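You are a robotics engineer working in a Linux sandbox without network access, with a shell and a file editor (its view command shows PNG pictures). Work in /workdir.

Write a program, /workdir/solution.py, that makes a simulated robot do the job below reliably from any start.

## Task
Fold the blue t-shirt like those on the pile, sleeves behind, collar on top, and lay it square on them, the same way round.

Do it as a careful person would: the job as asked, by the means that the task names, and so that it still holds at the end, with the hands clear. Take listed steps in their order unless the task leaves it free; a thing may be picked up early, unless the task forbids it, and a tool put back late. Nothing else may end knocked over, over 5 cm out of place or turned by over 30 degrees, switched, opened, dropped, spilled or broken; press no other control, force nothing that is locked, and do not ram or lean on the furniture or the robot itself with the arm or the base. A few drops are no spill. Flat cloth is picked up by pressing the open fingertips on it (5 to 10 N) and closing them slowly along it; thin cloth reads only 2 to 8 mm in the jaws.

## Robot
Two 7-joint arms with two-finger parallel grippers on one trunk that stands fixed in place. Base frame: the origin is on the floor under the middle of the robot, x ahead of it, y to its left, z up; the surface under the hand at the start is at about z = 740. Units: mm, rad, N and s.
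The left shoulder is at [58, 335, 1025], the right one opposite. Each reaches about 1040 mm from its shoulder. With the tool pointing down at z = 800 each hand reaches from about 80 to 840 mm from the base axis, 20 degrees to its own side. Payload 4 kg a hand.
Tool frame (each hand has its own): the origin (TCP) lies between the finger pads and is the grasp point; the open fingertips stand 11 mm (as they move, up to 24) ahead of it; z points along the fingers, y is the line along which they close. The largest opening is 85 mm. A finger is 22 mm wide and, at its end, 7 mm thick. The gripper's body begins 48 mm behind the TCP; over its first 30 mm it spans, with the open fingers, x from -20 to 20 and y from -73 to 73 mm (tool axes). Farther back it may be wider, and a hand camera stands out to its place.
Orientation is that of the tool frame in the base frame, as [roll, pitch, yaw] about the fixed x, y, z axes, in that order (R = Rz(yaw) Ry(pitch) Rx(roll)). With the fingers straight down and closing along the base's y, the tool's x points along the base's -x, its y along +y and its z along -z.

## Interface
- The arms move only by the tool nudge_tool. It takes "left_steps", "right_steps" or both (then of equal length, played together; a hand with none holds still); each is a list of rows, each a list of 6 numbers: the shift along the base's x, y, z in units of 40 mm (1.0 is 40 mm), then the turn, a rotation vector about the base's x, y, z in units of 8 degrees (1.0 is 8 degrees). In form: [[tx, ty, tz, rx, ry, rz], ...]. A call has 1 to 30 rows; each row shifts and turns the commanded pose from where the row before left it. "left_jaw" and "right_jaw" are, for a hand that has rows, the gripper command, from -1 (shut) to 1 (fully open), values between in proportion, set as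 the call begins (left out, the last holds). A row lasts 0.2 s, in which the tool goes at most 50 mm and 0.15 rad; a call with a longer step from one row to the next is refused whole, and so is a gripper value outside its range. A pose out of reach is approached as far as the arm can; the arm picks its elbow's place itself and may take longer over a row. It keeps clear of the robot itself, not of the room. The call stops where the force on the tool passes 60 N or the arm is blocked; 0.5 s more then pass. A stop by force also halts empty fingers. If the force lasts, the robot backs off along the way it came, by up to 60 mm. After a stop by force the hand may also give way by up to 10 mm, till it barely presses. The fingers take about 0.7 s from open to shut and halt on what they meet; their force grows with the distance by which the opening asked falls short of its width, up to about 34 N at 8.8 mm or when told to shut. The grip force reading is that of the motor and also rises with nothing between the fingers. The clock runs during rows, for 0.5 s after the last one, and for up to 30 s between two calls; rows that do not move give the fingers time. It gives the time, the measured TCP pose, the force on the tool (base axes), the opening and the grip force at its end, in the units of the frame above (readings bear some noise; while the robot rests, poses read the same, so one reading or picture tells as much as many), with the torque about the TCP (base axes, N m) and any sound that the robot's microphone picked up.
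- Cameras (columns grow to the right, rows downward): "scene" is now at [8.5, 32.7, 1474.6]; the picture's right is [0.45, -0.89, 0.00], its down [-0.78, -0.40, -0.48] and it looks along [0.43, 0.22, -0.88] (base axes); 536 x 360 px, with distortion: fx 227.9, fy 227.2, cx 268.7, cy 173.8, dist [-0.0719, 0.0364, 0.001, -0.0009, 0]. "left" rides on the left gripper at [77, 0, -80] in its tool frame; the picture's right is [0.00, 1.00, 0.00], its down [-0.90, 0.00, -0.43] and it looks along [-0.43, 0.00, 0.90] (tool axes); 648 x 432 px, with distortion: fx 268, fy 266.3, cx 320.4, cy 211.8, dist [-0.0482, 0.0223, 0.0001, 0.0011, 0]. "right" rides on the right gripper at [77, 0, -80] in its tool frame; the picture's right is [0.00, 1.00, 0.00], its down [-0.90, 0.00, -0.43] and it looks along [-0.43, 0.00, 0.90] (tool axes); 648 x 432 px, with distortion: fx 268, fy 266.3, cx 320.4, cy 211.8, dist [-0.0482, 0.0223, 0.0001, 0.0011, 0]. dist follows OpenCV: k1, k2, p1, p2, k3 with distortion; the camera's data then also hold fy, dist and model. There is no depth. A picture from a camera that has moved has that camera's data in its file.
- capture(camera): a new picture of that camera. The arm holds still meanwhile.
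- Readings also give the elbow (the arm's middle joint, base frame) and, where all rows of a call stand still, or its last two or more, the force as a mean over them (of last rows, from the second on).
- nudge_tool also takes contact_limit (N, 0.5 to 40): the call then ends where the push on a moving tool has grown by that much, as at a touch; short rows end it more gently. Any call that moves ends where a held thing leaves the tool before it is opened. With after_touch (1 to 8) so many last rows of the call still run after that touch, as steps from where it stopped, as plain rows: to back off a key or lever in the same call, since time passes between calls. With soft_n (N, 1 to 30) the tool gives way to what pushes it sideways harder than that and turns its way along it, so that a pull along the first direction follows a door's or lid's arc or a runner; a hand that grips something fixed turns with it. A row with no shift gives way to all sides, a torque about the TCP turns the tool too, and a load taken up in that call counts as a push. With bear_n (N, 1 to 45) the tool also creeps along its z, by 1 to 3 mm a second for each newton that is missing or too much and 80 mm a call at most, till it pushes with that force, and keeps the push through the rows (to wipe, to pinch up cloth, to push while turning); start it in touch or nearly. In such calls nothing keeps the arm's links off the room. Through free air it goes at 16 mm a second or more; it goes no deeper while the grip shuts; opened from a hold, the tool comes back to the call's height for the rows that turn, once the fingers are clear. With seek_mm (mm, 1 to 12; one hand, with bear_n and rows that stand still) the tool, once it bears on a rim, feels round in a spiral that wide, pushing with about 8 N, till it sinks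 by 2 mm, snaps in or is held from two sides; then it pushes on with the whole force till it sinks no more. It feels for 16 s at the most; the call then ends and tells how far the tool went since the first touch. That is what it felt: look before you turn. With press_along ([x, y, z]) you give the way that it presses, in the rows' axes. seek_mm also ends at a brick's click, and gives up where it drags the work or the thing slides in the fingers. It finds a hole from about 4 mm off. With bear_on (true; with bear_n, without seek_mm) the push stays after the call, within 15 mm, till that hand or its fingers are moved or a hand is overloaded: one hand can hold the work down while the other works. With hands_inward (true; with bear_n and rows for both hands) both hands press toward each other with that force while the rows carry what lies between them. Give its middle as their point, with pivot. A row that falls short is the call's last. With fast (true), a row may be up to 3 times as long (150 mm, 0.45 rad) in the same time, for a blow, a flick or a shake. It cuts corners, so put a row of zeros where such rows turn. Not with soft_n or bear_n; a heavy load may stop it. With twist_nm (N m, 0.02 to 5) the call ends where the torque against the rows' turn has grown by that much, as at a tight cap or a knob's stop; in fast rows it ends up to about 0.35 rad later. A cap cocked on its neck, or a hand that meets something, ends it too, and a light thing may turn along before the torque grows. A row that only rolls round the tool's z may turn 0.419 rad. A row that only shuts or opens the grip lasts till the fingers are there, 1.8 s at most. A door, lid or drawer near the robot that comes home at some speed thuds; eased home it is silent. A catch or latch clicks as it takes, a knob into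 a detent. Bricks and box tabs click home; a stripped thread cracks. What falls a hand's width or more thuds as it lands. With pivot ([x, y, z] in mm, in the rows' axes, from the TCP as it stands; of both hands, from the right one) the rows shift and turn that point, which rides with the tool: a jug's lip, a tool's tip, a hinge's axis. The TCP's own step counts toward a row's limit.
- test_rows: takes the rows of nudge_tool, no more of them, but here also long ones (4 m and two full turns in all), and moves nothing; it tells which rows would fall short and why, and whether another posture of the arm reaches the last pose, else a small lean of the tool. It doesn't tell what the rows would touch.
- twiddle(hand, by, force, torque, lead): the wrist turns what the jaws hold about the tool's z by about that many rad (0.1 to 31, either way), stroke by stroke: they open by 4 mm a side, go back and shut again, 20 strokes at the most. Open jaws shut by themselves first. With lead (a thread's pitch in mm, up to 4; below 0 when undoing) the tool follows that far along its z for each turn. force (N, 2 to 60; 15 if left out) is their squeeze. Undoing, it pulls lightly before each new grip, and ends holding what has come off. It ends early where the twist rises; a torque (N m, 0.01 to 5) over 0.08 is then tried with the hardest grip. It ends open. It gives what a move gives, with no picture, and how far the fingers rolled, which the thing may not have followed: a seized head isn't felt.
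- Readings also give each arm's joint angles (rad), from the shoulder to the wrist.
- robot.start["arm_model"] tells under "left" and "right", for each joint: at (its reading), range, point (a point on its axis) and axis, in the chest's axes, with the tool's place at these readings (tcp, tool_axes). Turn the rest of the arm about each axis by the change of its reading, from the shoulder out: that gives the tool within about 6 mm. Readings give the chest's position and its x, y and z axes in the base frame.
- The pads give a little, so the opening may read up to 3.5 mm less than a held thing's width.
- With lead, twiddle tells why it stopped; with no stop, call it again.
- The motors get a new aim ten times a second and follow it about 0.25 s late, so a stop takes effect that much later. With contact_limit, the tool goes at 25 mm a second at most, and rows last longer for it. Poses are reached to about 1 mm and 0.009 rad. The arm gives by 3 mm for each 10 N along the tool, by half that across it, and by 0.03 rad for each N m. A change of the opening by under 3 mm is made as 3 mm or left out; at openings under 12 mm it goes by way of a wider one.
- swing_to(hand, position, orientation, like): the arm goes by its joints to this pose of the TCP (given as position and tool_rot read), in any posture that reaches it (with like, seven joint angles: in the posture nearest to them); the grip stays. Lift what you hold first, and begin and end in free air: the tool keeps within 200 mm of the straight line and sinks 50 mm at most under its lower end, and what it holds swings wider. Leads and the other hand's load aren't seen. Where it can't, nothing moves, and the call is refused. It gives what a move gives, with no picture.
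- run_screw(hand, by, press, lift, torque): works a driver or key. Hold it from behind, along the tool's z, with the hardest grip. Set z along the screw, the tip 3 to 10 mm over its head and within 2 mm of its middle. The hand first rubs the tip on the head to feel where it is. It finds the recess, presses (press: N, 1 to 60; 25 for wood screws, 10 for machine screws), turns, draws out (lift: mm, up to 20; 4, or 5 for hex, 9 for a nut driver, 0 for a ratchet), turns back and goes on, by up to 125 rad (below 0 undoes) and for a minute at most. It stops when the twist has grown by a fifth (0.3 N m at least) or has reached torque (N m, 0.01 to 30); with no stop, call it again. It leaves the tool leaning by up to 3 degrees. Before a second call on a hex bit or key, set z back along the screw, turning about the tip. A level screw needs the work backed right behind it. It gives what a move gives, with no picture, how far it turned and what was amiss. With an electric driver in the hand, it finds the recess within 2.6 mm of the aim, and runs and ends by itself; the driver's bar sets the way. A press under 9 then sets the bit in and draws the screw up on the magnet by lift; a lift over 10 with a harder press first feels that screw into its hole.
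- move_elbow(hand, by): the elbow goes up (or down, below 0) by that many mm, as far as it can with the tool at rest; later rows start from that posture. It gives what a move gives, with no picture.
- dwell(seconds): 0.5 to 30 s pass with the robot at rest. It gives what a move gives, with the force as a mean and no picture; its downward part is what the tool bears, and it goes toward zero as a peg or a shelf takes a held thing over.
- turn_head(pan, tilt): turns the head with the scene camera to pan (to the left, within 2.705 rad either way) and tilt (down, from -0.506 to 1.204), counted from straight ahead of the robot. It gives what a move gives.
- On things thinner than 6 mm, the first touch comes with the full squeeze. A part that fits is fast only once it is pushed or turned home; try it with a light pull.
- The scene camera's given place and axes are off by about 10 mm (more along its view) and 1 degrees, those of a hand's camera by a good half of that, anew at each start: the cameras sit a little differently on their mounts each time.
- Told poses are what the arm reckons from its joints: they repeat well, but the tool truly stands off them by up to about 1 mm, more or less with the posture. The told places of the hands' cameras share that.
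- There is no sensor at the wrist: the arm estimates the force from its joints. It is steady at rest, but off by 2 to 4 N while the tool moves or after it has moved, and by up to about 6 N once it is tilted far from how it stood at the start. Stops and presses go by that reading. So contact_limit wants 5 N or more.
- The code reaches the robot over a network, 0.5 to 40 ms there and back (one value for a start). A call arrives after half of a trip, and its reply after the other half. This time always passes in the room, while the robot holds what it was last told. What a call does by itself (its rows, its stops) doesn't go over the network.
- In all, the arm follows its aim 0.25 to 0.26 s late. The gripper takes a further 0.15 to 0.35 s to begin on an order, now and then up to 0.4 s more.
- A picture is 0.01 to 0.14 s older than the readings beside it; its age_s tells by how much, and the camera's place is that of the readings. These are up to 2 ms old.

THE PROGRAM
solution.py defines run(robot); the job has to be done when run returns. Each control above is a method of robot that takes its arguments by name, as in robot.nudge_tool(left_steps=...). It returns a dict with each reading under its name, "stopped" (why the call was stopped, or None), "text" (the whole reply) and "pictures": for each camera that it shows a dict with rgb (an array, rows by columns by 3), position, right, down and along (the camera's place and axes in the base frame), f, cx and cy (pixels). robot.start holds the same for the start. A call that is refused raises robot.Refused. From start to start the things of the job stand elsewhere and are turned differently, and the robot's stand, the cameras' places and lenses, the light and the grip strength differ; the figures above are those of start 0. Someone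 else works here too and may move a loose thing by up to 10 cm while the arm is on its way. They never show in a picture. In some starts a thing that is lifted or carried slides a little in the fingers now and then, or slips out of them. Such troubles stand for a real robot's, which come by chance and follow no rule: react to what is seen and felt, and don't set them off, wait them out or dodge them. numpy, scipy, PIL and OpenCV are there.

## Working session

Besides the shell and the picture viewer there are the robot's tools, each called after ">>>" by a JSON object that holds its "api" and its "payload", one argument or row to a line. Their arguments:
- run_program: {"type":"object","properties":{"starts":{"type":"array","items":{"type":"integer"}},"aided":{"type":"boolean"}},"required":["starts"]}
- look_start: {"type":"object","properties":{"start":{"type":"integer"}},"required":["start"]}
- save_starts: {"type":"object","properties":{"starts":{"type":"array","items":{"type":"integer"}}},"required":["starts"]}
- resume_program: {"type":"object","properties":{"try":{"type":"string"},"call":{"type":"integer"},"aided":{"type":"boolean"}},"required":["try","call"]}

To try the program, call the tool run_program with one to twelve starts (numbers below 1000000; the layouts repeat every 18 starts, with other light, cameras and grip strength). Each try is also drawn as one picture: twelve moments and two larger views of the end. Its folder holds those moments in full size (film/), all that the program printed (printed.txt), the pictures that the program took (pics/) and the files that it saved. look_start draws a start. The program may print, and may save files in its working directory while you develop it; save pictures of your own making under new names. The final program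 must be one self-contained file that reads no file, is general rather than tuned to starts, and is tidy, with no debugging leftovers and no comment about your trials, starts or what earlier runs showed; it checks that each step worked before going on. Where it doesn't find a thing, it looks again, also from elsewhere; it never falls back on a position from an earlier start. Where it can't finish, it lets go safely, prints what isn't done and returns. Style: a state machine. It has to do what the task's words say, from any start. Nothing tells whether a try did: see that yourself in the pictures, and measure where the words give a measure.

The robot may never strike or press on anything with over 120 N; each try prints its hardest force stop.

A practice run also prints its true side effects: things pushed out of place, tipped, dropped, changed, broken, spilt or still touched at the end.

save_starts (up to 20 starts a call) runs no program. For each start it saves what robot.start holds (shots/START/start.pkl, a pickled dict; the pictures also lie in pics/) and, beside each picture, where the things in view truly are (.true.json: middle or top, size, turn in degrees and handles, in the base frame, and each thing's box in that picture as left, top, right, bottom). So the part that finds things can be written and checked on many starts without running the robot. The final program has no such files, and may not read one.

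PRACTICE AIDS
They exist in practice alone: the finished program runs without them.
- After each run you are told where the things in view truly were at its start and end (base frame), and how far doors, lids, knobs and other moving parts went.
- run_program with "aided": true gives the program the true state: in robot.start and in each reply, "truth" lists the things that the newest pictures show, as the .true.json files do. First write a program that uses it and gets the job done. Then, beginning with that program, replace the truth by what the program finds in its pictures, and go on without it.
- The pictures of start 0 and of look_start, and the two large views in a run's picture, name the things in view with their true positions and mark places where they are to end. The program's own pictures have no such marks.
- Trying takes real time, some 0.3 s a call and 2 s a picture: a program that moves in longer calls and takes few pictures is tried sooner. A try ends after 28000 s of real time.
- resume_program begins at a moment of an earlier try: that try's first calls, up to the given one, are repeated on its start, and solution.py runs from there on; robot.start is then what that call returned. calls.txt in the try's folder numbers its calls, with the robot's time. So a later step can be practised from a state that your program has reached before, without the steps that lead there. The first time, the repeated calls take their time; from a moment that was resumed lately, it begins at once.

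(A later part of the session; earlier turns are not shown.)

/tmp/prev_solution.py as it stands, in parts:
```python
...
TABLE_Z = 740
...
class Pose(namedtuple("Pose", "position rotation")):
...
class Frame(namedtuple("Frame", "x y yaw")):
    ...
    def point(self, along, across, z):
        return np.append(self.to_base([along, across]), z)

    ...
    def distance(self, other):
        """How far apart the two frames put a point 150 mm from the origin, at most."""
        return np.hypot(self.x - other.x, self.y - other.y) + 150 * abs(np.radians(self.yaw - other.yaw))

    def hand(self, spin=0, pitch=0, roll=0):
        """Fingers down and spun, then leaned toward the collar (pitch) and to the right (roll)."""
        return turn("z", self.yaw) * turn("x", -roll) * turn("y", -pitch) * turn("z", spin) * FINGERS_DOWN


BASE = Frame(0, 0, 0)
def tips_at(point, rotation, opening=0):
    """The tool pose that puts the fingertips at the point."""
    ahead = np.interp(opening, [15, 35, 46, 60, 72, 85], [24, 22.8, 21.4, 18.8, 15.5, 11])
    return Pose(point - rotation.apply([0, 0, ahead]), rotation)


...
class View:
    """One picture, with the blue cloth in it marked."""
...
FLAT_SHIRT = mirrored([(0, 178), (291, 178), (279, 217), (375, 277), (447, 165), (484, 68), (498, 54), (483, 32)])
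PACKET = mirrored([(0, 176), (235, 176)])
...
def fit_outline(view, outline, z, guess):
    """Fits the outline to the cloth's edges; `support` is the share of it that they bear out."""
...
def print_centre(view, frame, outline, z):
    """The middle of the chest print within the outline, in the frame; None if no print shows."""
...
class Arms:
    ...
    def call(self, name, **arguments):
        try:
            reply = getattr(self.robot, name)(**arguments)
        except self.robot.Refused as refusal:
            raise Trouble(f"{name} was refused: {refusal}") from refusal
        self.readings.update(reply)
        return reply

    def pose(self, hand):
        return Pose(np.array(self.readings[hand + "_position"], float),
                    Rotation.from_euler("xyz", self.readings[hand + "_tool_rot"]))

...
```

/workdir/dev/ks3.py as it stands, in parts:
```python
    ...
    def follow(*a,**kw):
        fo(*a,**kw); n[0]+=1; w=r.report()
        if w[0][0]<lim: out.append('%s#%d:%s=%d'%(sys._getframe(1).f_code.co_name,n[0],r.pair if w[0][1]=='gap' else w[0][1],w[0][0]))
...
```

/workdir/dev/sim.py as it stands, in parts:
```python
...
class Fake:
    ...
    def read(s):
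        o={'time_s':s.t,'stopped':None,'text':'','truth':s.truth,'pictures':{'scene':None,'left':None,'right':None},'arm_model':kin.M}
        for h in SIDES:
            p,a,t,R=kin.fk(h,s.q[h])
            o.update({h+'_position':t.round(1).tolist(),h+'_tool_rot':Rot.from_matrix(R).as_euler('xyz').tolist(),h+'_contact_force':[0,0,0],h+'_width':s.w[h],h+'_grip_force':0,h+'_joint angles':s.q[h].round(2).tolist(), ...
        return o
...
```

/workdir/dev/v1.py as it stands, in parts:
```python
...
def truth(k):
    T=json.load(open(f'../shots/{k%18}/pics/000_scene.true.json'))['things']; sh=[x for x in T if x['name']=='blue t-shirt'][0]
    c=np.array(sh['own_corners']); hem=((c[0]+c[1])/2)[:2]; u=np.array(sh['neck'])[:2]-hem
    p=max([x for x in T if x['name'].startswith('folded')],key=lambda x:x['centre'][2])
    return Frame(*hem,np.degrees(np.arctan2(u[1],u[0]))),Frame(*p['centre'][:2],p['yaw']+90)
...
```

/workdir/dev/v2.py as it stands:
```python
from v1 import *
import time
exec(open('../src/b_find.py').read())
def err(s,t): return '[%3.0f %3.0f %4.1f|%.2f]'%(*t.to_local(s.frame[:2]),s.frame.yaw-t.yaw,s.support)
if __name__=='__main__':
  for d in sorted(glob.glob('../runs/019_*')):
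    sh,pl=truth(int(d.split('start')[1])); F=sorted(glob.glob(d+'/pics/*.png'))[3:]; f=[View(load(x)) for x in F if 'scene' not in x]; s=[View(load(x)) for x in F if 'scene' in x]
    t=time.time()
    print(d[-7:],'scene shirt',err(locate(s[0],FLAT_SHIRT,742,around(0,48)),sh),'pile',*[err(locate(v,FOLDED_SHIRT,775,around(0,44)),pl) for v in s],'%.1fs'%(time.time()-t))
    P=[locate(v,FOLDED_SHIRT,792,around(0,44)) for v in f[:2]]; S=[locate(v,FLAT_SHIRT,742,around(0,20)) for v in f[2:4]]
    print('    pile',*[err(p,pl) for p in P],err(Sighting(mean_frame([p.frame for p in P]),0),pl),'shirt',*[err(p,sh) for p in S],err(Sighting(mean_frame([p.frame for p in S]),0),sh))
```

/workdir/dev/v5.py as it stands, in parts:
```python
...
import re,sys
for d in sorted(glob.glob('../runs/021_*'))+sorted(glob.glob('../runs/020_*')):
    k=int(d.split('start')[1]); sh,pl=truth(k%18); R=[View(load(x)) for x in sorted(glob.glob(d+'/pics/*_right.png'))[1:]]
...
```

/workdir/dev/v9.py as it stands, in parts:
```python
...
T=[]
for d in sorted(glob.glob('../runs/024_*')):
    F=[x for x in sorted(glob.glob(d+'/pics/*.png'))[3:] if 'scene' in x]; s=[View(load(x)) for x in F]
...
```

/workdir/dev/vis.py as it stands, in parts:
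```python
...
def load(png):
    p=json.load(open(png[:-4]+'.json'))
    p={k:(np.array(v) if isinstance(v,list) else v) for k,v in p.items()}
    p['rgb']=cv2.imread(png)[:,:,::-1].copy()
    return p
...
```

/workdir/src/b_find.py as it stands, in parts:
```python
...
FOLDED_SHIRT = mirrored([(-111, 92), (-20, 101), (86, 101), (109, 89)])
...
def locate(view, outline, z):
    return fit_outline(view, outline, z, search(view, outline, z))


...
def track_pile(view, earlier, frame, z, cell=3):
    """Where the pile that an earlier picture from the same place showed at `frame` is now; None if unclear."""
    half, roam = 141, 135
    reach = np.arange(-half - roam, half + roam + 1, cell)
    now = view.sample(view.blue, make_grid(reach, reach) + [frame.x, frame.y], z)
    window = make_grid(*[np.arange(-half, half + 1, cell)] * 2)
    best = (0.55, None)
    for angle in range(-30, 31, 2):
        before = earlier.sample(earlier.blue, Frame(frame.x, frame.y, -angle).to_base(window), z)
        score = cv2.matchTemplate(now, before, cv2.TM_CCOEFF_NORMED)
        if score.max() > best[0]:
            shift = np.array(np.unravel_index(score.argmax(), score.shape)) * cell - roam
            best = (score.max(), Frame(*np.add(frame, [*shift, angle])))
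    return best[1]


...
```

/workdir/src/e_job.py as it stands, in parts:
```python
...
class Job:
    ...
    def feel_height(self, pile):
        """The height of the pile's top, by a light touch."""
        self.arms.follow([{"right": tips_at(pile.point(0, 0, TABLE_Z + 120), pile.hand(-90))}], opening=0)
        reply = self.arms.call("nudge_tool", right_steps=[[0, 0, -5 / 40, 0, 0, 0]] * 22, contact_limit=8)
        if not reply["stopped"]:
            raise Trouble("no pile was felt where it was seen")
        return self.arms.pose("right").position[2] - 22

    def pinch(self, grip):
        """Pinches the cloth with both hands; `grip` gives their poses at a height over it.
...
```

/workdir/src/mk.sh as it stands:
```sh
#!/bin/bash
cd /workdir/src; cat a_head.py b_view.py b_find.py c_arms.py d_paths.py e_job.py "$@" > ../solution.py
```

View /tmp/b.png

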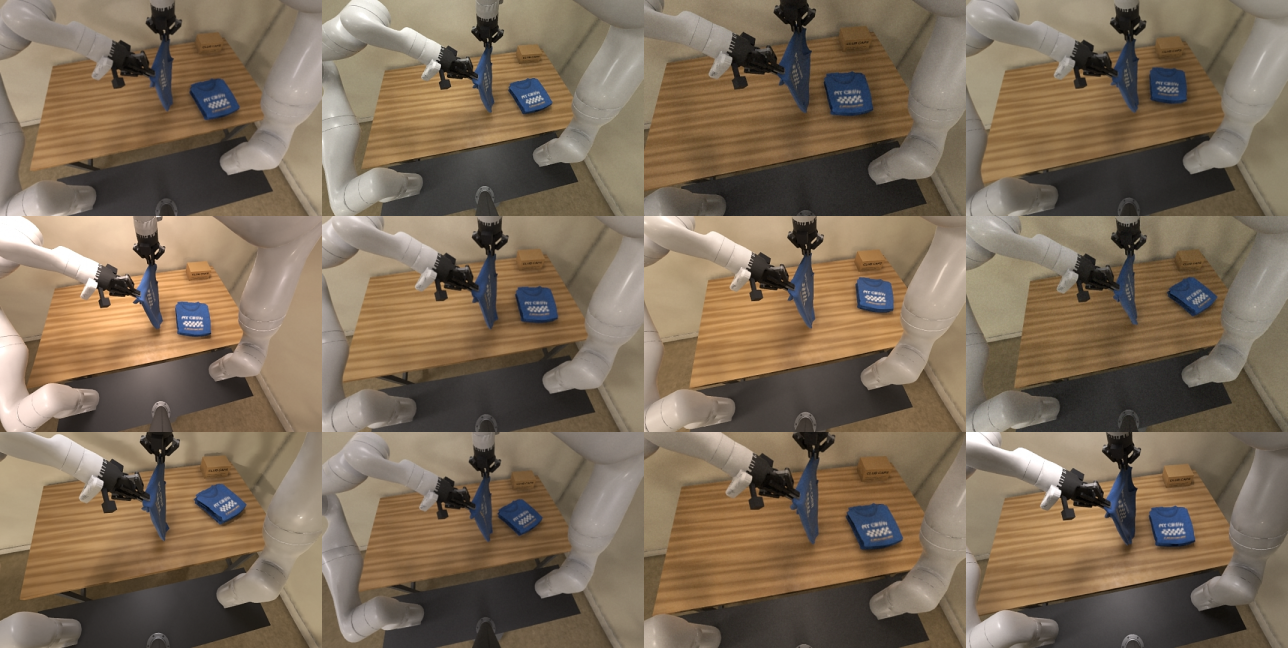

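```bash
cd /workdir/dev; cat > v10.py <<'EOF'
from v2 import *
exec(open('../src/b_find.py').read().replace('best = (0.55, None)','best = (0, None)').replace('''[*shift, angle])))
    return best[1]''','''[*shift, angle])))
    return best'''))
S={}
for d in sorted(glob.glob('../runs/024_*')+glob.glob('../runs/021_*')):
    F=[x for x in sorted(glob.glob(d+'/pics/*.png'))[3:] if 'scene' in x]; s=[View(load(x)) for x in F]
    p=locate(s[2],FOLDED_SHIRT,775).frame; S[d]=(s,p)
    r=[track_pile(v,s[2],p,775) for v in (s[0],s[3],s[5])]
    print(d[8:],[(round(float(a),2),round(x.distance(p))) for a,x in r],end='; ')
print()
D=list(S)
for a in D[::3]:
  for b in D[1::2]:
    p,q=S[a][1],S[b][1]
    if a!=b and np.hypot(p.x-q.x,p.y-q.y)<105 and abs(p.yaw-q.yaw)<25:
        sc,x=track_pile(S[b][0][5],S[a][0][2],p,775); print('%.2f move %.0f err %.0f'%(sc,p.distance(q),x.distance(q)),end='; ')
EOF
python3 v10.py
```

```text
021_start36 [(1.0, 0), (0.3, 126), (1.0, 0)]; 021_start37 [(0.99, 0), (0.43, 17), (0.99, 0)]; 021_start38 [(1.0, 0), (0.15, 8), (0.99, 0)]; 021_start39 [(0.99, 0), (0.37, 16), (0.99, 0)]; 021_start43 [(1.0, 0), (0.48, 57), (0.98, 0)]; 021_start44 [(0.99, 0), (0.5, 115), (0.98, 0)]; 021_start47 [(0.99, 0), (0.57, 17), (0.97, 0)]; 021_start51 [(1.0, 0), (0.3, 3), (0.98, 0)]; 021_start53 [(1.0, 0), (0.32, 42), (0.99, 0)]; 024_start10 [(1.0, 0), (0.29, 71), (1.0, 0)]; 024_start1002 [(1.0, 0), (0.16, 127), (0.99, 0)]; 024_start1003 [(1.0, 0), (0.32, 3), (0.99, 0)]; 024_start1005 [(1.0, 0), (0.3, 3), (0.99, 0)]; 024_start1006 [(0.99, 0), (0.36, 3), (0.98, 0)]; 024_start1010 [(1.0, 0), (0.26, 136), (0.99, 0)]; 024_start1013 [(0.99, 0), (0.74, 0), (0.98, 0)]; 024_start1014 [(0.99, 0), (0.67, 102), (0.99, 0)]; 024_start1016 [(0.99, 0), (0.5, 155), (0.97, 0)]; 024_start17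 [(0.99, 0), (0.34, 8), (1.0, 0)]; 024_start52020 [(0.99, 0), (0.15, 199), (0.99, 0)]; 024_start52033 [(1.0, 0), (0.34, 3), (1.0, 0)]; 
0.97 move 56 err 12; 0.97 move 95 err 14; 0.98 move 44 err 14; 0.95 move 13 err 23; 0.97 move 131 err 5; 0.94 move 85 err 31; 0.97 move 95 err 9; 0.91 move 100 err 39; 0.95 move 84 err 13; 0.89 move 123 err 54; 0.97 move 96 err 2; 0.97 move 95 err 9; 0.90 move 115 err 26; 0.91 move 133 err 38; 0.93 move 52 err 13; 0.97 move 9 err 7; 0.94 move 104 err 10; 0.96 move 111 err 14; 0.87 move 105 err 56; 
```

```bash
cd /workdir/src; sed -i 's/best = (0.55, None)/best = (0.8, None)/' b_find.py; ./mk.sh; cat e_job.py; awk 'length>120{print FILENAME": "FNR": "length}' ../solution.py; wc ../solution.py
```

```text
# Where the hands wait, out of the scene camera's way, and the arms' joint angles there (rad).
# The left elbow stands far out, so that its wrist can lean to the right without winding up.
PARKED = {"left": (Pose(np.array([470.0, 440.0, 970.0]), BASE.hand(45)), [-0.95, 1.15, -1.75, 1.7, 1.15, 1.75, 1.7]),
          "right": (Pose(np.array([580.0, -330.0, 1100.0]), BASE.hand(-60)), [-0.15, 0.53, -0.31, 1.0, 0.15, 1.63, 2.0])}
HEAD_POSES_RAD = [(-0.2, 1.05), (-0.5, 1.0), (0.15, 1.0)]
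CLOTH_Z = TABLE_Z + 2
PILE_OUTLINE_Z = TABLE_Z + 35       # where the pile's outline shows in the scene camera's slanting view
PATS = [(-105, -80), (-105, -30), (-105, 35), (-100, 85)]
PINCH_FORCES_N = (5, 7, 9)
ATTEMPTS = 5


class Job:
    """The state machine: each state does one step, checks it and returns the next state."""

    def __init__(self, robot):
        self.arms = Arms(robot)
        self.visits = {}
        self.scene = None             # the scene picture of the last survey
        self.pile_in_scene = None     # the pile as that picture places it
        self.pile = None              # the pile as the hand camera places it
        self.pile_top = None
        self.shirt = None
        self.packet = None            # the shirt once it is folded across
        self.left_to_do = "the shirt is not folded"

    def run(self):
        state = self.survey
        while state:
            try:
                self.visits[state] = self.visits.get(state, 0) + 1
                if self.visits[state] > (2 * ATTEMPTS if state == self.survey else ATTEMPTS):
                    raise Trouble(f"too many attempts at {state.__name__}")
                state = state()
            except Trouble as trouble:
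                state = self.give_up(trouble)

    # States.

    def survey(self):
        """Finds the pile and the shirt with the scene camera."""
        self.park()
        for pan, tilt in HEAD_POSES_RAD:
            self.arms.call("turn_head", pan=pan, tilt=tilt)
            scene = self.arms.look("scene")
            pile = locate(scene, FOLDED_SHIRT, PILE_OUTLINE_Z)
            shirt = locate(scene, PACKET if self.packet else FLAT_SHIRT, CLOTH_Z)
            if pile.support > 0.5 and shirt.support > 0.5:
                break
        else:
            raise Trouble("the pile or the shirt is not to be seen")
        if self.packet:
            self.packet = shirt.frame
        else:
            self.shirt = shirt.frame
        if self.pile:
            tracked = track_pile(scene, self.scene, self.pile_in_scene, PILE_OUTLINE_Z) or pile.frame
            if tracked.distance(self.pile_in_scene) > 10:
                self.pile = None
        self.scene, self.pile_in_scene = scene, pile.frame
        return self.next_grip() if self.pile else self.measure_pile

    def measure_pile(self):
        """Looks at the pile from above, twice and turned half round, which also tells the camera's offset."""
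        rough = self.pile_in_scene
        self.arms.follow([{"right": camera_above(rough, TABLE_Z + 410, -90)}], opening=FULL_OPENING)
        rough = locate(self.arms.look("right"), FOLDED_SHIRT, TABLE_Z + 50)
        if rough.support < 0.6:
            return self.survey
        self.pile_top = self.pile_top or self.feel_height(rough.frame)
        frames = []
        for spins in ([-90], [-180, -270]):
            self.arms.follow([{"right": camera_above(rough.frame, self.pile_top + 350, spin)} for spin in spins],
                             opening=FULL_OPENING)
            view = self.arms.look("right")
            sighting = fit_outline(view, FOLDED_SHIRT, self.pile_top - 10, rough.frame)
            if sighting.support < 0.7:
                return self.survey
            chest = print_centre(view, sighting.frame, FOLDED_SHIRT, self.pile_top)
            if chest is not None and chest[0] > -15:
                raise Trouble("the pile's collar does not point away from the robot")
            frames.append(sighting.frame)
        if frames[0].distance(frames[1]) > 45:
            return self.survey
        self.pile = mean_frame(frames)
        self.arms.camera_offset["right"] += view.axes[:, :2] @ np.subtract(self.pile, frames[-1])[:2]
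        self.park()
        return self.next_grip()

    def grip_across(self):
        """Pinches the flat shirt on the line of the cross fold."""
        self.arms.follow([cross_grip(self.shirt, CROSS_FOLD, 200)], opening=FULL_OPENING)
        halves = [fit_outline(self.arms.look(hand), FLAT_SHIRT, CLOTH_Z, self.shirt) for hand in HANDS]
        if min(half.support for half in halves) < 0.33:
            return self.survey
        self.shirt = mean_frame([half.frame for half in halves])
        held = self.pinch(lambda height: cross_grip(self.shirt, CROSS_FOLD, height + 3, opening=PINCH_OPENING))
        return self.fold_across if held else self.survey

    def fold_across(self):
        """Lifts the shirt, so that it hangs double, and lays it down beside the pile, front up."""
        place = Frame(392, np.clip(self.pile.y + 425, 70, 120), -22)
        for step, path in cross_legs(self.shirt, place):
            self.carry(path, step)
        self.arms.set_jaws(HANDS, 35, rise=0.2)
        self.arms.follow(cross_retreat(place), 40)
        self.packet = place
        self.left_to_do = "the shirt's sides are not folded, and it is not on the pile"
        return self.survey

    def grip_side(self):
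        """Pinches all layers of the packet on the line of the left fold."""
        self.arms.follow([{"right": camera_above(self.packet.shifted(120), TABLE_Z + 380, 180)}], opening=FULL_OPENING)
        packet = measure_packet(self.arms.look("right"), self.packet)
        if packet is None:
            return self.survey
        self.packet = packet
        self.arms.follow([side_grip(packet, 120)])
        held = self.pinch(lambda height: side_grip(packet, height + 6, PINCH_OPENING))
        return self.lay_on_pile if held else self.survey

    def lay_on_pile(self):
        """Lifts the packet and lays it on the pile with both sides turned under."""
        self.carry(side_lift(self.packet), 30)
        self.follow_pile()
        lay = ZLay(self.pile, self.pile_top)
        for step, path in lay.legs():
            self.carry(path, step)
        self.arms.set_jaws(HANDS, 30, rise=4)
        self.left_to_do = "the shirt is on the pile, but not smoothed and checked"
        self.arms.follow(lay.retreat(), 35)
        self.park(["left"])
        return self.pat

    def pat(self):
        """Presses down the thick near edge, where the folds cross."""
        rotation = self.pile.hand(-90, pitch=-12)
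        for spot in PATS:
            above, down = ({"right": tips_at(self.pile.point(*spot, self.pile_top + height), rotation)}
                           for height in (85, 8))
            self.arms.follow([above], opening=0)
            self.arms.follow([down, above], 25)
        return self.inspect

    def inspect(self):
        """Checks from above that the shirt lies square on the pile, front up."""
        self.arms.follow([{"right": camera_above(self.pile, self.pile_top + 350, -90)}], opening=FULL_OPENING)
        faults = faults_on_pile(self.arms.look("right"), self.pile, self.pile_top + 16)
        if faults:
            print(f"Not done: the shirt is on the pile, but {' and '.join(faults)}.")
        self.left_to_do = "the hands are not parked"
        self.park()

    def give_up(self, trouble):
        """Sets down what the hands hold, takes them clear and tells what is left."""
        print(f"Not done: {self.left_to_do}; {trouble}.")
        for step in (self.set_down, self.open_and_rise, self.park):
            with suppress(Trouble):
                step()

    # Steps that the states share.

    def next_grip(self):
        return self.grip_side if self.packet else self.grip_across

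    def park(self, hands=HANDS):
        for hand in hands:
            pose, joints = PARKED[hand]
            if np.abs(np.subtract(self.arms.readings[hand + "_joint angles"], joints)).max() > 0.2:
                self.arms.call("swing_to", hand=hand, position=pose.position.tolist(),
                               orientation=pose.rotation.as_euler("xyz").tolist(), like=joints)

    def feel_height(self, pile):
        """The height of the pile's top, by a light touch."""
        self.arms.follow([{"right": tips_at(pile.point(0, 0, TABLE_Z + 120), pile.hand(-90))}], opening=0)
        reply = self.arms.call("nudge_tool", right_steps=[[0, 0, -5 / 40, 0, 0, 0]] * 22, contact_limit=8)
        if not reply["stopped"]:
            raise Trouble("no pile was felt where it was seen")
        return self.arms.pose("right").position[2] - 22

    def pinch(self, grip):
        """Pinches the cloth with both hands; `grip` gives their poses at a height over it.

        A hand that comes up empty tries again with more force.  Returns False, with
        the hands open and raised, if that does not help or things have been moved.
        """
        self.arms.follow([grip(45)], opening=PINCH_OPENING)
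        if not shows_new_cloth(self.arms.look("scene"), self.scene):
            empty = HANDS
            for force in PINCH_FORCES_N:
                self.arms.follow([{hand: grip(0)[hand] for hand in empty}], 25)
                press = {"bear_n": force, "press_along": [0, 0, -1]}
                self.arms.set_jaws(empty, PINCH_OPENING, count=2, **press)
                self.arms.set_jaws(empty, PINCH_OPENING / 2, **press)
                self.arms.set_jaws(empty, 0)
                empty = self.empty_hands()
                if not empty:
                    return True
                self.arms.follow([{hand: grip(45)[hand] for hand in empty}], 25, opening=PINCH_OPENING)
            self.arms.set_jaws(HANDS, PINCH_OPENING, rise=3)
        self.arms.follow([grip(130)])
        return False

    def empty_hands(self):
        return [hand for hand in HANDS if not 1.2 < self.arms.width(hand) < 20]

    def carry(self, path, step):
        self.arms.follow(path, step)
        if self.empty_hands():
            raise Trouble("the cloth slipped out of a hand")

    def follow_pile(self):
        """Allows for the pile having been moved since the last survey."""
        now = track_pile(self.arms.look("scene"), self.scene, self.pile_in_scene, PILE_OUTLINE_Z)
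        if now and now.distance(self.pile_in_scene) > 12:
            self.pile = Frame(*(np.subtract(now, self.pile_in_scene) + self.pile))

    def set_down(self):
        """Lowers hands that hold cloth to just over the pile's height."""
        poses = {hand: self.arms.pose(hand) for hand in HANDS}
        if len(self.empty_hands()) < len(HANDS):
            drop = max(0, min(pose.position[2] for pose in poses.values()) - self.pile_top - 70)
            self.arms.follow([{hand: pose.raised(-drop) for hand, pose in poses.items()}], 25)

    def open_and_rise(self):
        self.arms.set_jaws(HANDS, PINCH_OPENING, rise=1)
        poses = {hand: self.arms.pose(hand) for hand in HANDS}
        rise = max(0, TABLE_Z + 230 - min(pose.position[2] for pose in poses.values()))
        self.arms.follow([{hand: pose.raised(rise) for hand, pose in poses.items()}], 30)


def run(robot):
    Job(robot).run()
../solution.py: 433: 121
  662  3556 31376 ../solution.py
```

```bash
cd /workdir/src; python3 - <<'EOF'
s=open('e_job.py').read()
s=s.replace('''PARKED = {"left": (Pose(np.array([470.0, 440.0, 970.0]), BASE.hand(45)), [-0.95, 1.15, -1.75, 1.7, 1.15, 1.75, 1.7]),
          "right": (Pose(np.array([580.0, -330.0, 1100.0]), BASE.hand(-60)), [-0.15, 0.53, -0.31, 1.0, 0.15, 1.63, 2.0])}''','''PARKED = {"left": (Pose(BASE.point(470, 440, 970), BASE.hand(45)), [-0.95, 1.15, -1.75, 1.7, 1.15, 1.75, 1.7]),
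          "right": (Pose(BASE.point(580, -330, 1100), BASE.hand(-60)), [-0.15, 0.53, -0.31, 1.0, 0.15, 1.63, 2.0])}''')
s=s.replace('''PATS = [(-105, -80), (-105, -30), (-105, 35), (-100, 85)]
''','''PATS = [(-105, -80), (-105, -30), (-105, 35), (-100, 85)]    # from the pile's middle
''')
s=s.replace('''        self.pile_top = self.pile_top or self.feel_height(rough.frame)
''','''        self.pile_top = self.pile_top or self.feel_height(rough.frame)
        if not self.pile_top:
            return self.survey
''')
a=s.index('    def feel_height'); b=s.index('    def pinch(')
s=s[:a]+'''    def feel_height(self, pile):
        """The height of the pile's top, by a light touch; None if nothing is there."""
        above = {"right": tips_at(pile.point(0, 0, TABLE_Z + 120), pile.hand(-90))}
        self.arms.follow([above], opening=0)
        reply = self.arms.call("nudge_tool", right_steps=[[0, 0, -5 / 40, 0, 0, 0]] * 22, contact_limit=8)
        height = self.arms.pose("right").position[2] - 22
        self.arms.follow([above])
        return height if reply["stopped"] else None

'''+s[b:]
open('e_job.py','w').write(s)
EOF
./mk.sh; cd ../dev; cat > v11.py <<'EOF'
from v2 import *
import re
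M={}
def add(k,v): M.setdefault(k,[]).append(v)
for d in sorted(glob.glob('../runs/024_*')+glob.glob('../runs/021_*')+glob.glob('../runs/026_*')):
    sh,pl=truth(int(d.split('start')[1])); F=sorted(glob.glob(d+'/pics/*.png'))[3:]
    s=[View(load(x)) for x in F if 'scene' in x]; R=[View(load(x)) for x in F if 'right' in x]; L=[View(load(x)) for x in F if 'left' in x]
    add('scene pile',locate(s[0],FOLDED_SHIRT,775).support); a=locate(s[0],FLAT_SHIRT,742); add('scene shirt',a.support); p=locate(s[2],PACKET,742); add('scene packet',p.support)
    add('scene packet as flat',locate(s[2],FLAT_SHIRT,742).support); add('scene flat as packet',locate(s[0],PACKET,742).support)
    r=locate(R[0],FOLDED_SHIRT,790); add('rough',r.support)
    for v in R[1:3]:
        f=fit_outline(v,FOLDED_SHIRT,792,r.frame); add('pile above',f.support); add('pile print',print_centre(v,f.frame,FOLDED_SHIRT,802)[0])
    for v in (R[3],L[0]): add('half',fit_outline(v,FLAT_SHIRT,742,a.frame).support)
    add('packet',fit_outline(R[4],PACKET,746,p.frame).support)
    for x,y in ((s[1],s[0]),(s[3],s[2])): add('new cloth',np.count_nonzero(x.cloth&(cv2.dilate(y.cloth.astype(np.uint8),np.ones((5,5),np.uint8))==0)))
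for k,v in M.items(): print(k,np.percentile(v,[0,10,50,100]).round(2))
EOF
python3 v11.py; python3 ks3.py | awk 'NF>1'
```

```text
scene pile [0.71 0.83 0.95 0.99]
scene shirt [0.94 0.97 0.99 1.  ]
scene packet [0.6  0.65 0.72 0.77]
scene packet as flat [0.14 0.16 0.22 0.25]
scene flat as packet [0.32 0.71 0.72 0.72]
rough [1. 1. 1. 1.]
pile above [1. 1. 1. 1.]
pile print [-49.39 -48.39 -47.31 -44.58]
half [0.47 0.49 0.51 0.54]
packet [0.6  0.65 0.76 0.78]
new cloth [0. 0. 0. 1.]
7 carry#17:fore-upper=18 carry#18:fore-upper=19
8 carry#19:l5=18
```

```bash
cd /workdir/src; sed -i 's/if pile.support > 0.5 and shirt.support > 0.5:/if min(pile.support, shirt.support) > 0.4:/' e_job.py; ./mk.sh; python3 -c "import ast;ast.parse(open('/workdir/solution.py').read())"; grep -n "truth\|open(" ../solution.py; cp ../solution.py ../dev/solution_031.py
```

```text
(no output)
```

>>> {"api": "run_program", "payload": {
  "starts": [2000,2001,2002,2003,2004,2005,2006,2007,2008,2009,2010,2011]
}}

```text
start 2000: the program ran to its end; ended at 134 s after 60 calls; force stops 0; side effects: none; picture: runs/031_start2000/film.png
truly, at the start (base frame, mm): blue t-shirt middle [545.0, 147.0, 742.0], its own corners (two of the hem, then the upper outer ends) [[266.0, 299.0, 742.0], [307.0, -63.0, 743.0], [702.0, -111.0, 742.0], [640.0, 434.0, 743.0]], the middle of its top edge [768.0, 172.0, 742.0], 100% lying open; folded blue t-shirt middle [477.0, -385.0, 792.0], turned -98.0 degrees; folded blue t-shirt middle [478.0, -397.0, 771.0], turned -97.0 degrees; folded blue t-shirt middle [484.0, -394.0, 750.0], turned -100.0 degrees
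truly, at the end (base frame, mm): blue t-shirt middle [465.0, -382.0, 814.0], its own corners (two of the hem, then the upper outer ends) [[567.0, -338.0, 804.0], [572.0, -426.0, 803.0], [508.0, -341.0, 803.0], [479.0, -422.0, 812.0]], the middle of its top edge [588.0, -397.0, 807.0], 28% lying open; folded blue t-shirt middle [477.0, -385.0, 792.0], turned -98.0 degrees; folded blue t-shirt middle [478.0, -397.0, 771.0], turned -97.0 degrees; folded blue t-shirt middle [484.0, -394.0, 750.0], turned -100.0 degrees; cap carton middle [835.0, -470.0, 785.0], turned -94.0 degrees

start 2001: the program ran to its end; ended at 124 s after 60 calls; force stops 0; side effects: none; picture: runs/031_start2001/film.png
truly, at the start (base frame, mm): blue t-shirt middle [476.0, 85.0, 742.0], its own corners (two of the hem, then the upper outer ends) [[236.0, 293.0, 742.0], [199.0, -70.0, 743.0], [574.0, -200.0, 743.0], [630.0, 346.0, 743.0]], the middle of its top edge [699.0, 63.0, 742.0], 100% lying open; folded blue t-shirt middle [484.0, -431.0, 792.0], turned -77.0 degrees; folded blue t-shirt middle [491.0, -431.0, 771.0], turned -76.0 degrees; folded blue t-shirt middle [495.0, -424.0, 750.0], turned -78.0 degrees
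truly, at the end (base frame, mm): blue t-shirt middle [477.0, -431.0, 813.0], its own corners (two of the hem, then the upper outer ends) [[580.0, -367.0, 804.0], [601.0, -437.0, 804.0], [508.0, -377.0, 803.0], [506.0, -456.0, 816.0]], the middle of its top edge [596.0, -402.0, 809.0], 29% lying open; folded blue t-shirt middle [484.0, -431.0, 792.0], turned -77.0 degrees; folded blue t-shirt middle [491.0, -431.0, 771.0], turned -76.0 degrees; folded blue t-shirt middle [495.0, -424.0, 750.0], turned -78.0 degrees; cap carton middle [785.0, -520.0, 785.0], turned -94.0 degrees

start 2002: the program ran to its end; ended at 137 s after 60 calls; force stops 0; side effects: none; picture: runs/031_start2002/film.png
truly, at the start (base frame, mm): blue t-shirt middle [520.0, 61.0, 742.0], its own corners (two of the hem, then the upper outer ends) [[250.0, 228.0, 742.0], [271.0, -136.0, 743.0], [662.0, -206.0, 743.0], [631.0, 342.0, 743.0]], the middle of its top edge [744.0, 73.0, 742.0], 100% lying open; folded blue t-shirt middle [410.0, -413.0, 792.0], turned -95.0 degrees; folded blue t-shirt middle [412.0, -423.0, 771.0], turned -93.0 degrees; folded blue t-shirt middle [417.0, -419.0, 750.0], turned -96.0 degrees
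truly, at the end (base frame, mm): blue t-shirt middle [406.0, -413.0, 812.0], its own corners (two of the hem, then the upper outer ends) [[519.0, -383.0, 804.0], [521.0, -461.0, 803.0], [456.0, -378.0, 803.0], [424.0, -446.0, 813.0]], the middle of its top edge [528.0, -418.0, 809.0], 30% lying open; folded blue t-shirt middle [410.0, -413.0, 792.0], turned -95.0 degrees; folded blue t-shirt middle [412.0, -423.0, 771.0], turned -93.0 degrees; folded blue t-shirt middle [417.0, -419.0, 750.0], turned -96.0 degrees; cap carton middle [835.0, -520.0, 785.0], turned -94.0 degrees

start 2003: the program ran to its end; ended at 130 s after 60 calls; force stops 0; side effects: none; picture: runs/031_start2003/film.png
truly, at the start (base frame, mm): blue t-shirt middle [501.0, -20.0, 742.0], its own corners (two of the hem, then the upper outer ends) [[243.0, 164.0, 742.0], [240.0, -200.0, 743.0], [626.0, -295.0, 743.0], [630.0, 254.0, 743.0]], the middle of its top edge [725.0, -21.0, 742.0], 100% lying open; folded blue t-shirt middle [505.0, -531.0, 792.0], turned -110.0 degrees; folded blue t-shirt middle [505.0, -541.0, 771.0], turned -109.0 degrees; folded blue t-shirt middle [512.0, -535.0, 750.0], turned -112.0 degrees
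truly, at the end (base frame, mm): blue t-shirt middle [498.0, -528.0, 813.0], its own corners (two of the hem, then the upper outer ends) [[616.0, -532.0, 804.0], [595.0, -610.0, 804.0], [551.0, -504.0, 803.0], [505.0, -557.0, 820.0]], the middle of its top edge [610.0, -571.0, 810.0], 30% lying open; folded blue t-shirt middle [505.0, -531.0, 792.0], turned -110.0 degrees; folded blue t-shirt middle [505.0, -541.0, 771.0], turned -109.0 degrees; folded blue t-shirt middle [512.0, -535.0, 750.0], turned -112.0 degrees

start 2004: the program ran to its end; ended at 121 s after 53 calls; force stops 0; side effects: none; picture: runs/031_start2004/film.png
truly, at the start (base frame, mm): blue t-shirt middle [471.0, 8.0, 742.0], its own corners (two of the hem, then the upper outer ends) [[202.0, 177.0, 742.0], [221.0, -188.0, 743.0], [612.0, -260.0, 743.0], [584.0, 288.0, 743.0]], the middle of its top edge [695.0, 19.0, 742.0], 100% lying open; folded blue t-shirt middle [493.0, -512.0, 792.0], turned -65.0 degrees; folded blue t-shirt middle [499.0, -518.0, 771.0], turned -64.0 degrees; folded blue t-shirt middle [502.0, -510.0, 750.0], turned -67.0 degrees
truly, at the end (base frame, mm): blue t-shirt middle [481.0, -515.0, 814.0], its own corners (two of the hem, then the upper outer ends) [[579.0, -421.0, 803.0], [602.0, -488.0, 803.0], [487.0, -457.0, 803.0], [508.0, -541.0, 813.0]], the middle of its top edge [585.0, -465.0, 809.0], 29% lying open; folded blue t-shirt middle [493.0, -512.0, 792.0], turned -65.0 degrees; folded blue t-shirt middle [499.0, -518.0, 771.0], turned -64.0 degrees; folded blue t-shirt middle [502.0, -510.0, 750.0], turned -67.0 degrees
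Not done: the shirt is on the pile, but not smoothed and checked; swing_to was refused: it found no way there; nothing moved.

start 2005: the program ran to its end; ended at 125 s after 60 calls; force stops 0; side effects: none; picture: runs/031_start2005/film.png
truly, at the start (base frame, mm): blue t-shirt middle [481.0, 38.0, 742.0], its own corners (two of the hem, then the upper outer ends) [[222.0, 221.0, 742.0], [221.0, -144.0, 743.0], [607.0, -236.0, 743.0], [608.0, 312.0, 743.0]], the middle of its top edge [705.0, 38.0, 742.0], 100% lying open; folded blue t-shirt middle [393.0, -487.0, 792.0], turned -88.0 degrees; folded blue t-shirt middle [399.0, -490.0, 771.0], turned -87.0 degrees; folded blue t-shirt middle [403.0, -486.0, 750.0], turned -89.0 degrees
truly, at the end (base frame, mm): blue t-shirt middle [387.0, -483.0, 812.0], its own corners (two of the hem, then the upper outer ends) [[497.0, -445.0, 804.0], [506.0, -516.0, 804.0], [435.0, -440.0, 803.0], [410.0, -520.0, 812.0]], the middle of its top edge [510.0, -472.0, 809.0], 29% lying open; folded blue t-shirt middle [393.0, -487.0, 792.0], turned -88.0 degrees; folded blue t-shirt middle [399.0, -490.0, 771.0], turned -87.0 degrees; folded blue t-shirt middle [403.0, -486.0, 750.0], turned -89.0 degrees; cap carton middle [785.0, -570.0, 785.0], turned -94.0 degrees

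start 2006: the program ran to its end; ended at 130 s after 60 calls; force stops 0; side effects: none; picture: runs/031_start2006/film.png
truly, at the start (base frame, mm): blue t-shirt middle [534.0, 68.0, 742.0], its own corners (two of the hem, then the upper outer ends) [[263.0, 233.0, 742.0], [287.0, -131.0, 743.0], [678.0, -198.0, 743.0], [643.0, 350.0, 743.0]], the middle of its top edge [758.0, 82.0, 742.0], 100% lying open; folded blue t-shirt middle [543.0, -484.0, 792.0], turned -66.0 degrees; folded blue t-shirt middle [549.0, -490.0, 771.0], turned -65.0 degrees; folded blue t-shirt middle [552.0, -482.0, 750.0], turned -68.0 degrees
truly, at the end (base frame, mm): blue t-shirt middle [533.0, -490.0, 813.0], its own corners (two of the hem, then the upper outer ends) [[620.0, -400.0, 803.0], [654.0, -476.0, 804.0], [549.0, -435.0, 803.0], [565.0, -516.0, 812.0]], the middle of its top edge [642.0, -439.0, 812.0], 29% lying open; folded blue t-shirt middle [543.0, -484.0, 792.0], turned -66.0 degrees; folded blue t-shirt middle [549.0, -490.0, 771.0], turned -65.0 degrees; folded blue t-shirt middle [552.0, -482.0, 750.0], turned -68.0 degrees

start 2007: the program ran to its end; ended at 130 s after 60 calls; force stops 0; side effects: none; picture: runs/031_start2007/film.png
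truly, at the start (base frame, mm): blue t-shirt middle [483.0, 35.0, 742.0], its own corners (two of the hem, then the upper outer ends) [[214.0, 204.0, 742.0], [233.0, -160.0, 743.0], [623.0, -232.0, 743.0], [596.0, 316.0, 743.0]], the middle of its top edge [707.0, 47.0, 742.0], 100% lying open; folded blue t-shirt middle [434.0, -402.0, 792.0], turned -100.0 degrees; folded blue t-shirt middle [435.0, -416.0, 771.0], turned -99.0 degrees; folded blue t-shirt middle [441.0, -412.0, 750.0], turned -101.0 degrees
truly, at the end (base frame, mm): blue t-shirt middle [428.0, -400.0, 813.0], its own corners (two of the hem, then the upper outer ends) [[552.0, -375.0, 804.0], [534.0, -444.0, 804.0], [484.0, -361.0, 803.0], [441.0, -436.0, 812.0]], the middle of its top edge [546.0, -421.0, 811.0], 29% lying open; folded blue t-shirt middle [434.0, -402.0, 792.0], turned -100.0 degrees; folded blue t-shirt middle [435.0, -416.0, 771.0], turned -99.0 degrees; folded blue t-shirt middle [441.0, -412.0, 750.0], turned -101.0 degrees; cap carton middle [785.0, -570.0, 785.0], turned -94.0 degrees

start 2008: the program ran to its end; ended at 128 s after 60 calls; force stops 0; side effects: none; picture: runs/031_start2008/film.png
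truly, at the start (base frame, mm): blue t-shirt middle [539.0, 74.0, 742.0], its own corners (two of the hem, then the upper outer ends) [[263.0, 231.0, 742.0], [298.0, -132.0, 743.0], [692.0, -187.0, 742.0], [639.0, 359.0, 743.0]], the middle of its top edge [762.0, 96.0, 742.0], 100% lying open; folded blue t-shirt middle [400.0, -375.0, 792.0], turned -85.0 degrees; folded blue t-shirt middle [407.0, -376.0, 771.0], turned -84.0 degrees; folded blue t-shirt middle [412.0, -371.0, 750.0], turned -86.0 degrees
truly, at the end (base frame, mm): blue t-shirt middle [396.0, -375.0, 813.0], its own corners (two of the hem, then the upper outer ends) [[509.0, -329.0, 804.0], [506.0, -394.0, 803.0], [437.0, -323.0, 803.0], [413.0, -404.0, 815.0]], the middle of its top edge [517.0, -366.0, 809.0], 28% lying open; folded blue t-shirt middle [400.0, -375.0, 792.0], turned -85.0 degrees; folded blue t-shirt middle [407.0, -376.0, 771.0], turned -84.0 degrees; folded blue t-shirt middle [412.0, -371.0, 750.0], turned -86.0 degrees; cap carton middle [835.0, -520.0, 785.0], turned -94.0 degrees

start 2009: the program ran to its end; ended at 132 s after 60 calls; force stops 0; side effects: none; picture: runs/031_start2009/film.png
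truly, at the start (base frame, mm): blue t-shirt middle [500.0, -67.0, 742.0], its own corners (two of the hem, then the upper outer ends) [[257.0, 138.0, 742.0], [226.0, -226.0, 743.0], [603.0, -351.0, 743.0], [650.0, 196.0, 743.0]], the middle of its top edge [723.0, -86.0, 742.0], 100% lying open; folded blue t-shirt middle [405.0, -545.0, 792.0], turned -111.0 degrees; folded blue t-shirt middle [404.0, -554.0, 771.0], turned -110.0 degrees; folded blue t-shirt middle [412.0, -548.0, 750.0], turned -113.0 degrees
truly, at the end (base frame, mm): blue t-shirt middle [400.0, -543.0, 813.0], its own corners (two of the hem, then the upper outer ends) [[511.0, -548.0, 804.0], [498.0, -634.0, 803.0], [468.0, -530.0, 803.0], [398.0, -577.0, 811.0]], the middle of its top edge [516.0, -581.0, 807.0], 30% lying open; folded blue t-shirt middle [405.0, -545.0, 792.0], turned -111.0 degrees; folded blue t-shirt middle [404.0, -554.0, 771.0], turned -110.0 degrees; folded blue t-shirt middle [412.0, -548.0, 750.0], turned -113.0 degrees

start 2010: the program ran to its end; ended at 128 s after 60 calls; force stops 0; side effects: none; picture: runs/031_start2010/film.png
truly, at the start (base frame, mm): blue t-shirt middle [501.0, 91.0, 742.0], its own corners (two of the hem, then the upper outer ends) [[221.0, 240.0, 742.0], [266.0, -122.0, 743.0], [661.0, -166.0, 743.0], [593.0, 379.0, 743.0]], the middle of its top edge [723.0, 119.0, 742.0], 100% lying open; folded blue t-shirt middle [425.0, -390.0, 792.0], turned -82.0 degrees; folded blue t-shirt middle [432.0, -390.0, 771.0], turned -81.0 degrees; folded blue t-shirt middle [437.0, -384.0, 750.0], turned -84.0 degrees
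truly, at the end (base frame, mm): blue t-shirt middle [422.0, -390.0, 813.0], its own corners (two of the hem, then the upper outer ends) [[534.0, -335.0, 803.0], [538.0, -407.0, 803.0], [450.0, -340.0, 803.0], [455.0, -408.0, 811.0]], the middle of its top edge [544.0, -383.0, 810.0], 29% lying open; folded blue t-shirt middle [425.0, -389.0, 792.0], turned -82.0 degrees; folded blue t-shirt middle [432.0, -390.0, 771.0], turned -81.0 degrees; folded blue t-shirt middle [437.0, -384.0, 750.0], turned -84.0 degrees; cap carton middle [785.0, -520.0, 785.0], turned -94.0 degrees

start 2011: the program ran to its end; ended at 133 s after 60 calls; force stops 0; side effects: none; picture: runs/031_start2011/film.png
truly, at the start (base frame, mm): blue t-shirt middle [517.0, 122.0, 742.0], its own corners (two of the hem, then the upper outer ends) [[234.0, 264.0, 742.0], [286.0, -96.0, 743.0], [682.0, -132.0, 743.0], [603.0, 411.0, 743.0]], the middle of its top edge [739.0, 154.0, 742.0], 100% lying open; folded blue t-shirt middle [435.0, -309.0, 792.0], turned -97.0 degrees; folded blue t-shirt middle [437.0, -320.0, 771.0], turned -96.0 degrees; folded blue t-shirt middle [443.0, -317.0, 750.0], turned -98.0 degrees
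truly, at the end (base frame, mm): blue t-shirt middle [437.0, -306.0, 813.0], its own corners (two of the hem, then the upper outer ends) [[554.0, -270.0, 804.0], [545.0, -357.0, 803.0], [488.0, -273.0, 803.0], [462.0, -333.0, 807.0]], the middle of its top edge [559.0, -325.0, 812.0], 30% lying open; folded blue t-shirt middle [435.0, -309.0, 792.0], turned -97.0 degrees; folded blue t-shirt middle [437.0, -320.0, 771.0], turned -96.0 degrees; folded blue t-shirt middle [443.0, -317.0, 750.0], turned -98.0 degrees; cap carton middle [785.0, -470.0, 785.0], turned -94.0 degrees
```

```bash
cd /workdir/runs/031_start2004; tail -14 calls.txt | cut -c1-200; ls film; tail -22 ../024_start1014/calls.txt | head -8 | cut -c1-200
```

```text
39 82.3 s nudge_tool
40 87.8 s nudge_tool
41 91.5 s nudge_tool
42 91.5 s capture
43 95.7 s nudge_tool
44 98.1 s nudge_tool
45 99.2 s nudge_tool
46 102.5 s nudge_tool
47 103.7 s nudge_tool
48 105.5 s nudge_tool
49 106.7 s nudge_tool
50 107.4 s nudge_tool
51 114.7 s swing_to
52 121.0 s swing_to
00_0s.png
01_7s.png
02_22s.png
03_35s.png
04_53s.png
05_66s.png
06_67s.png
07_75s.png
08_88s.png
09_98s.png
10_115s.png
11_121s.png
40 94.5 s capture
41 98.3 s nudge_tool
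42 98.3 s capture
43 102.6 s nudge_tool
44 104.7 s nudge_tool
45 105.9 s nudge_tool
46 110.0 s nudge_tool
47 111.2 s nudge_tool
```

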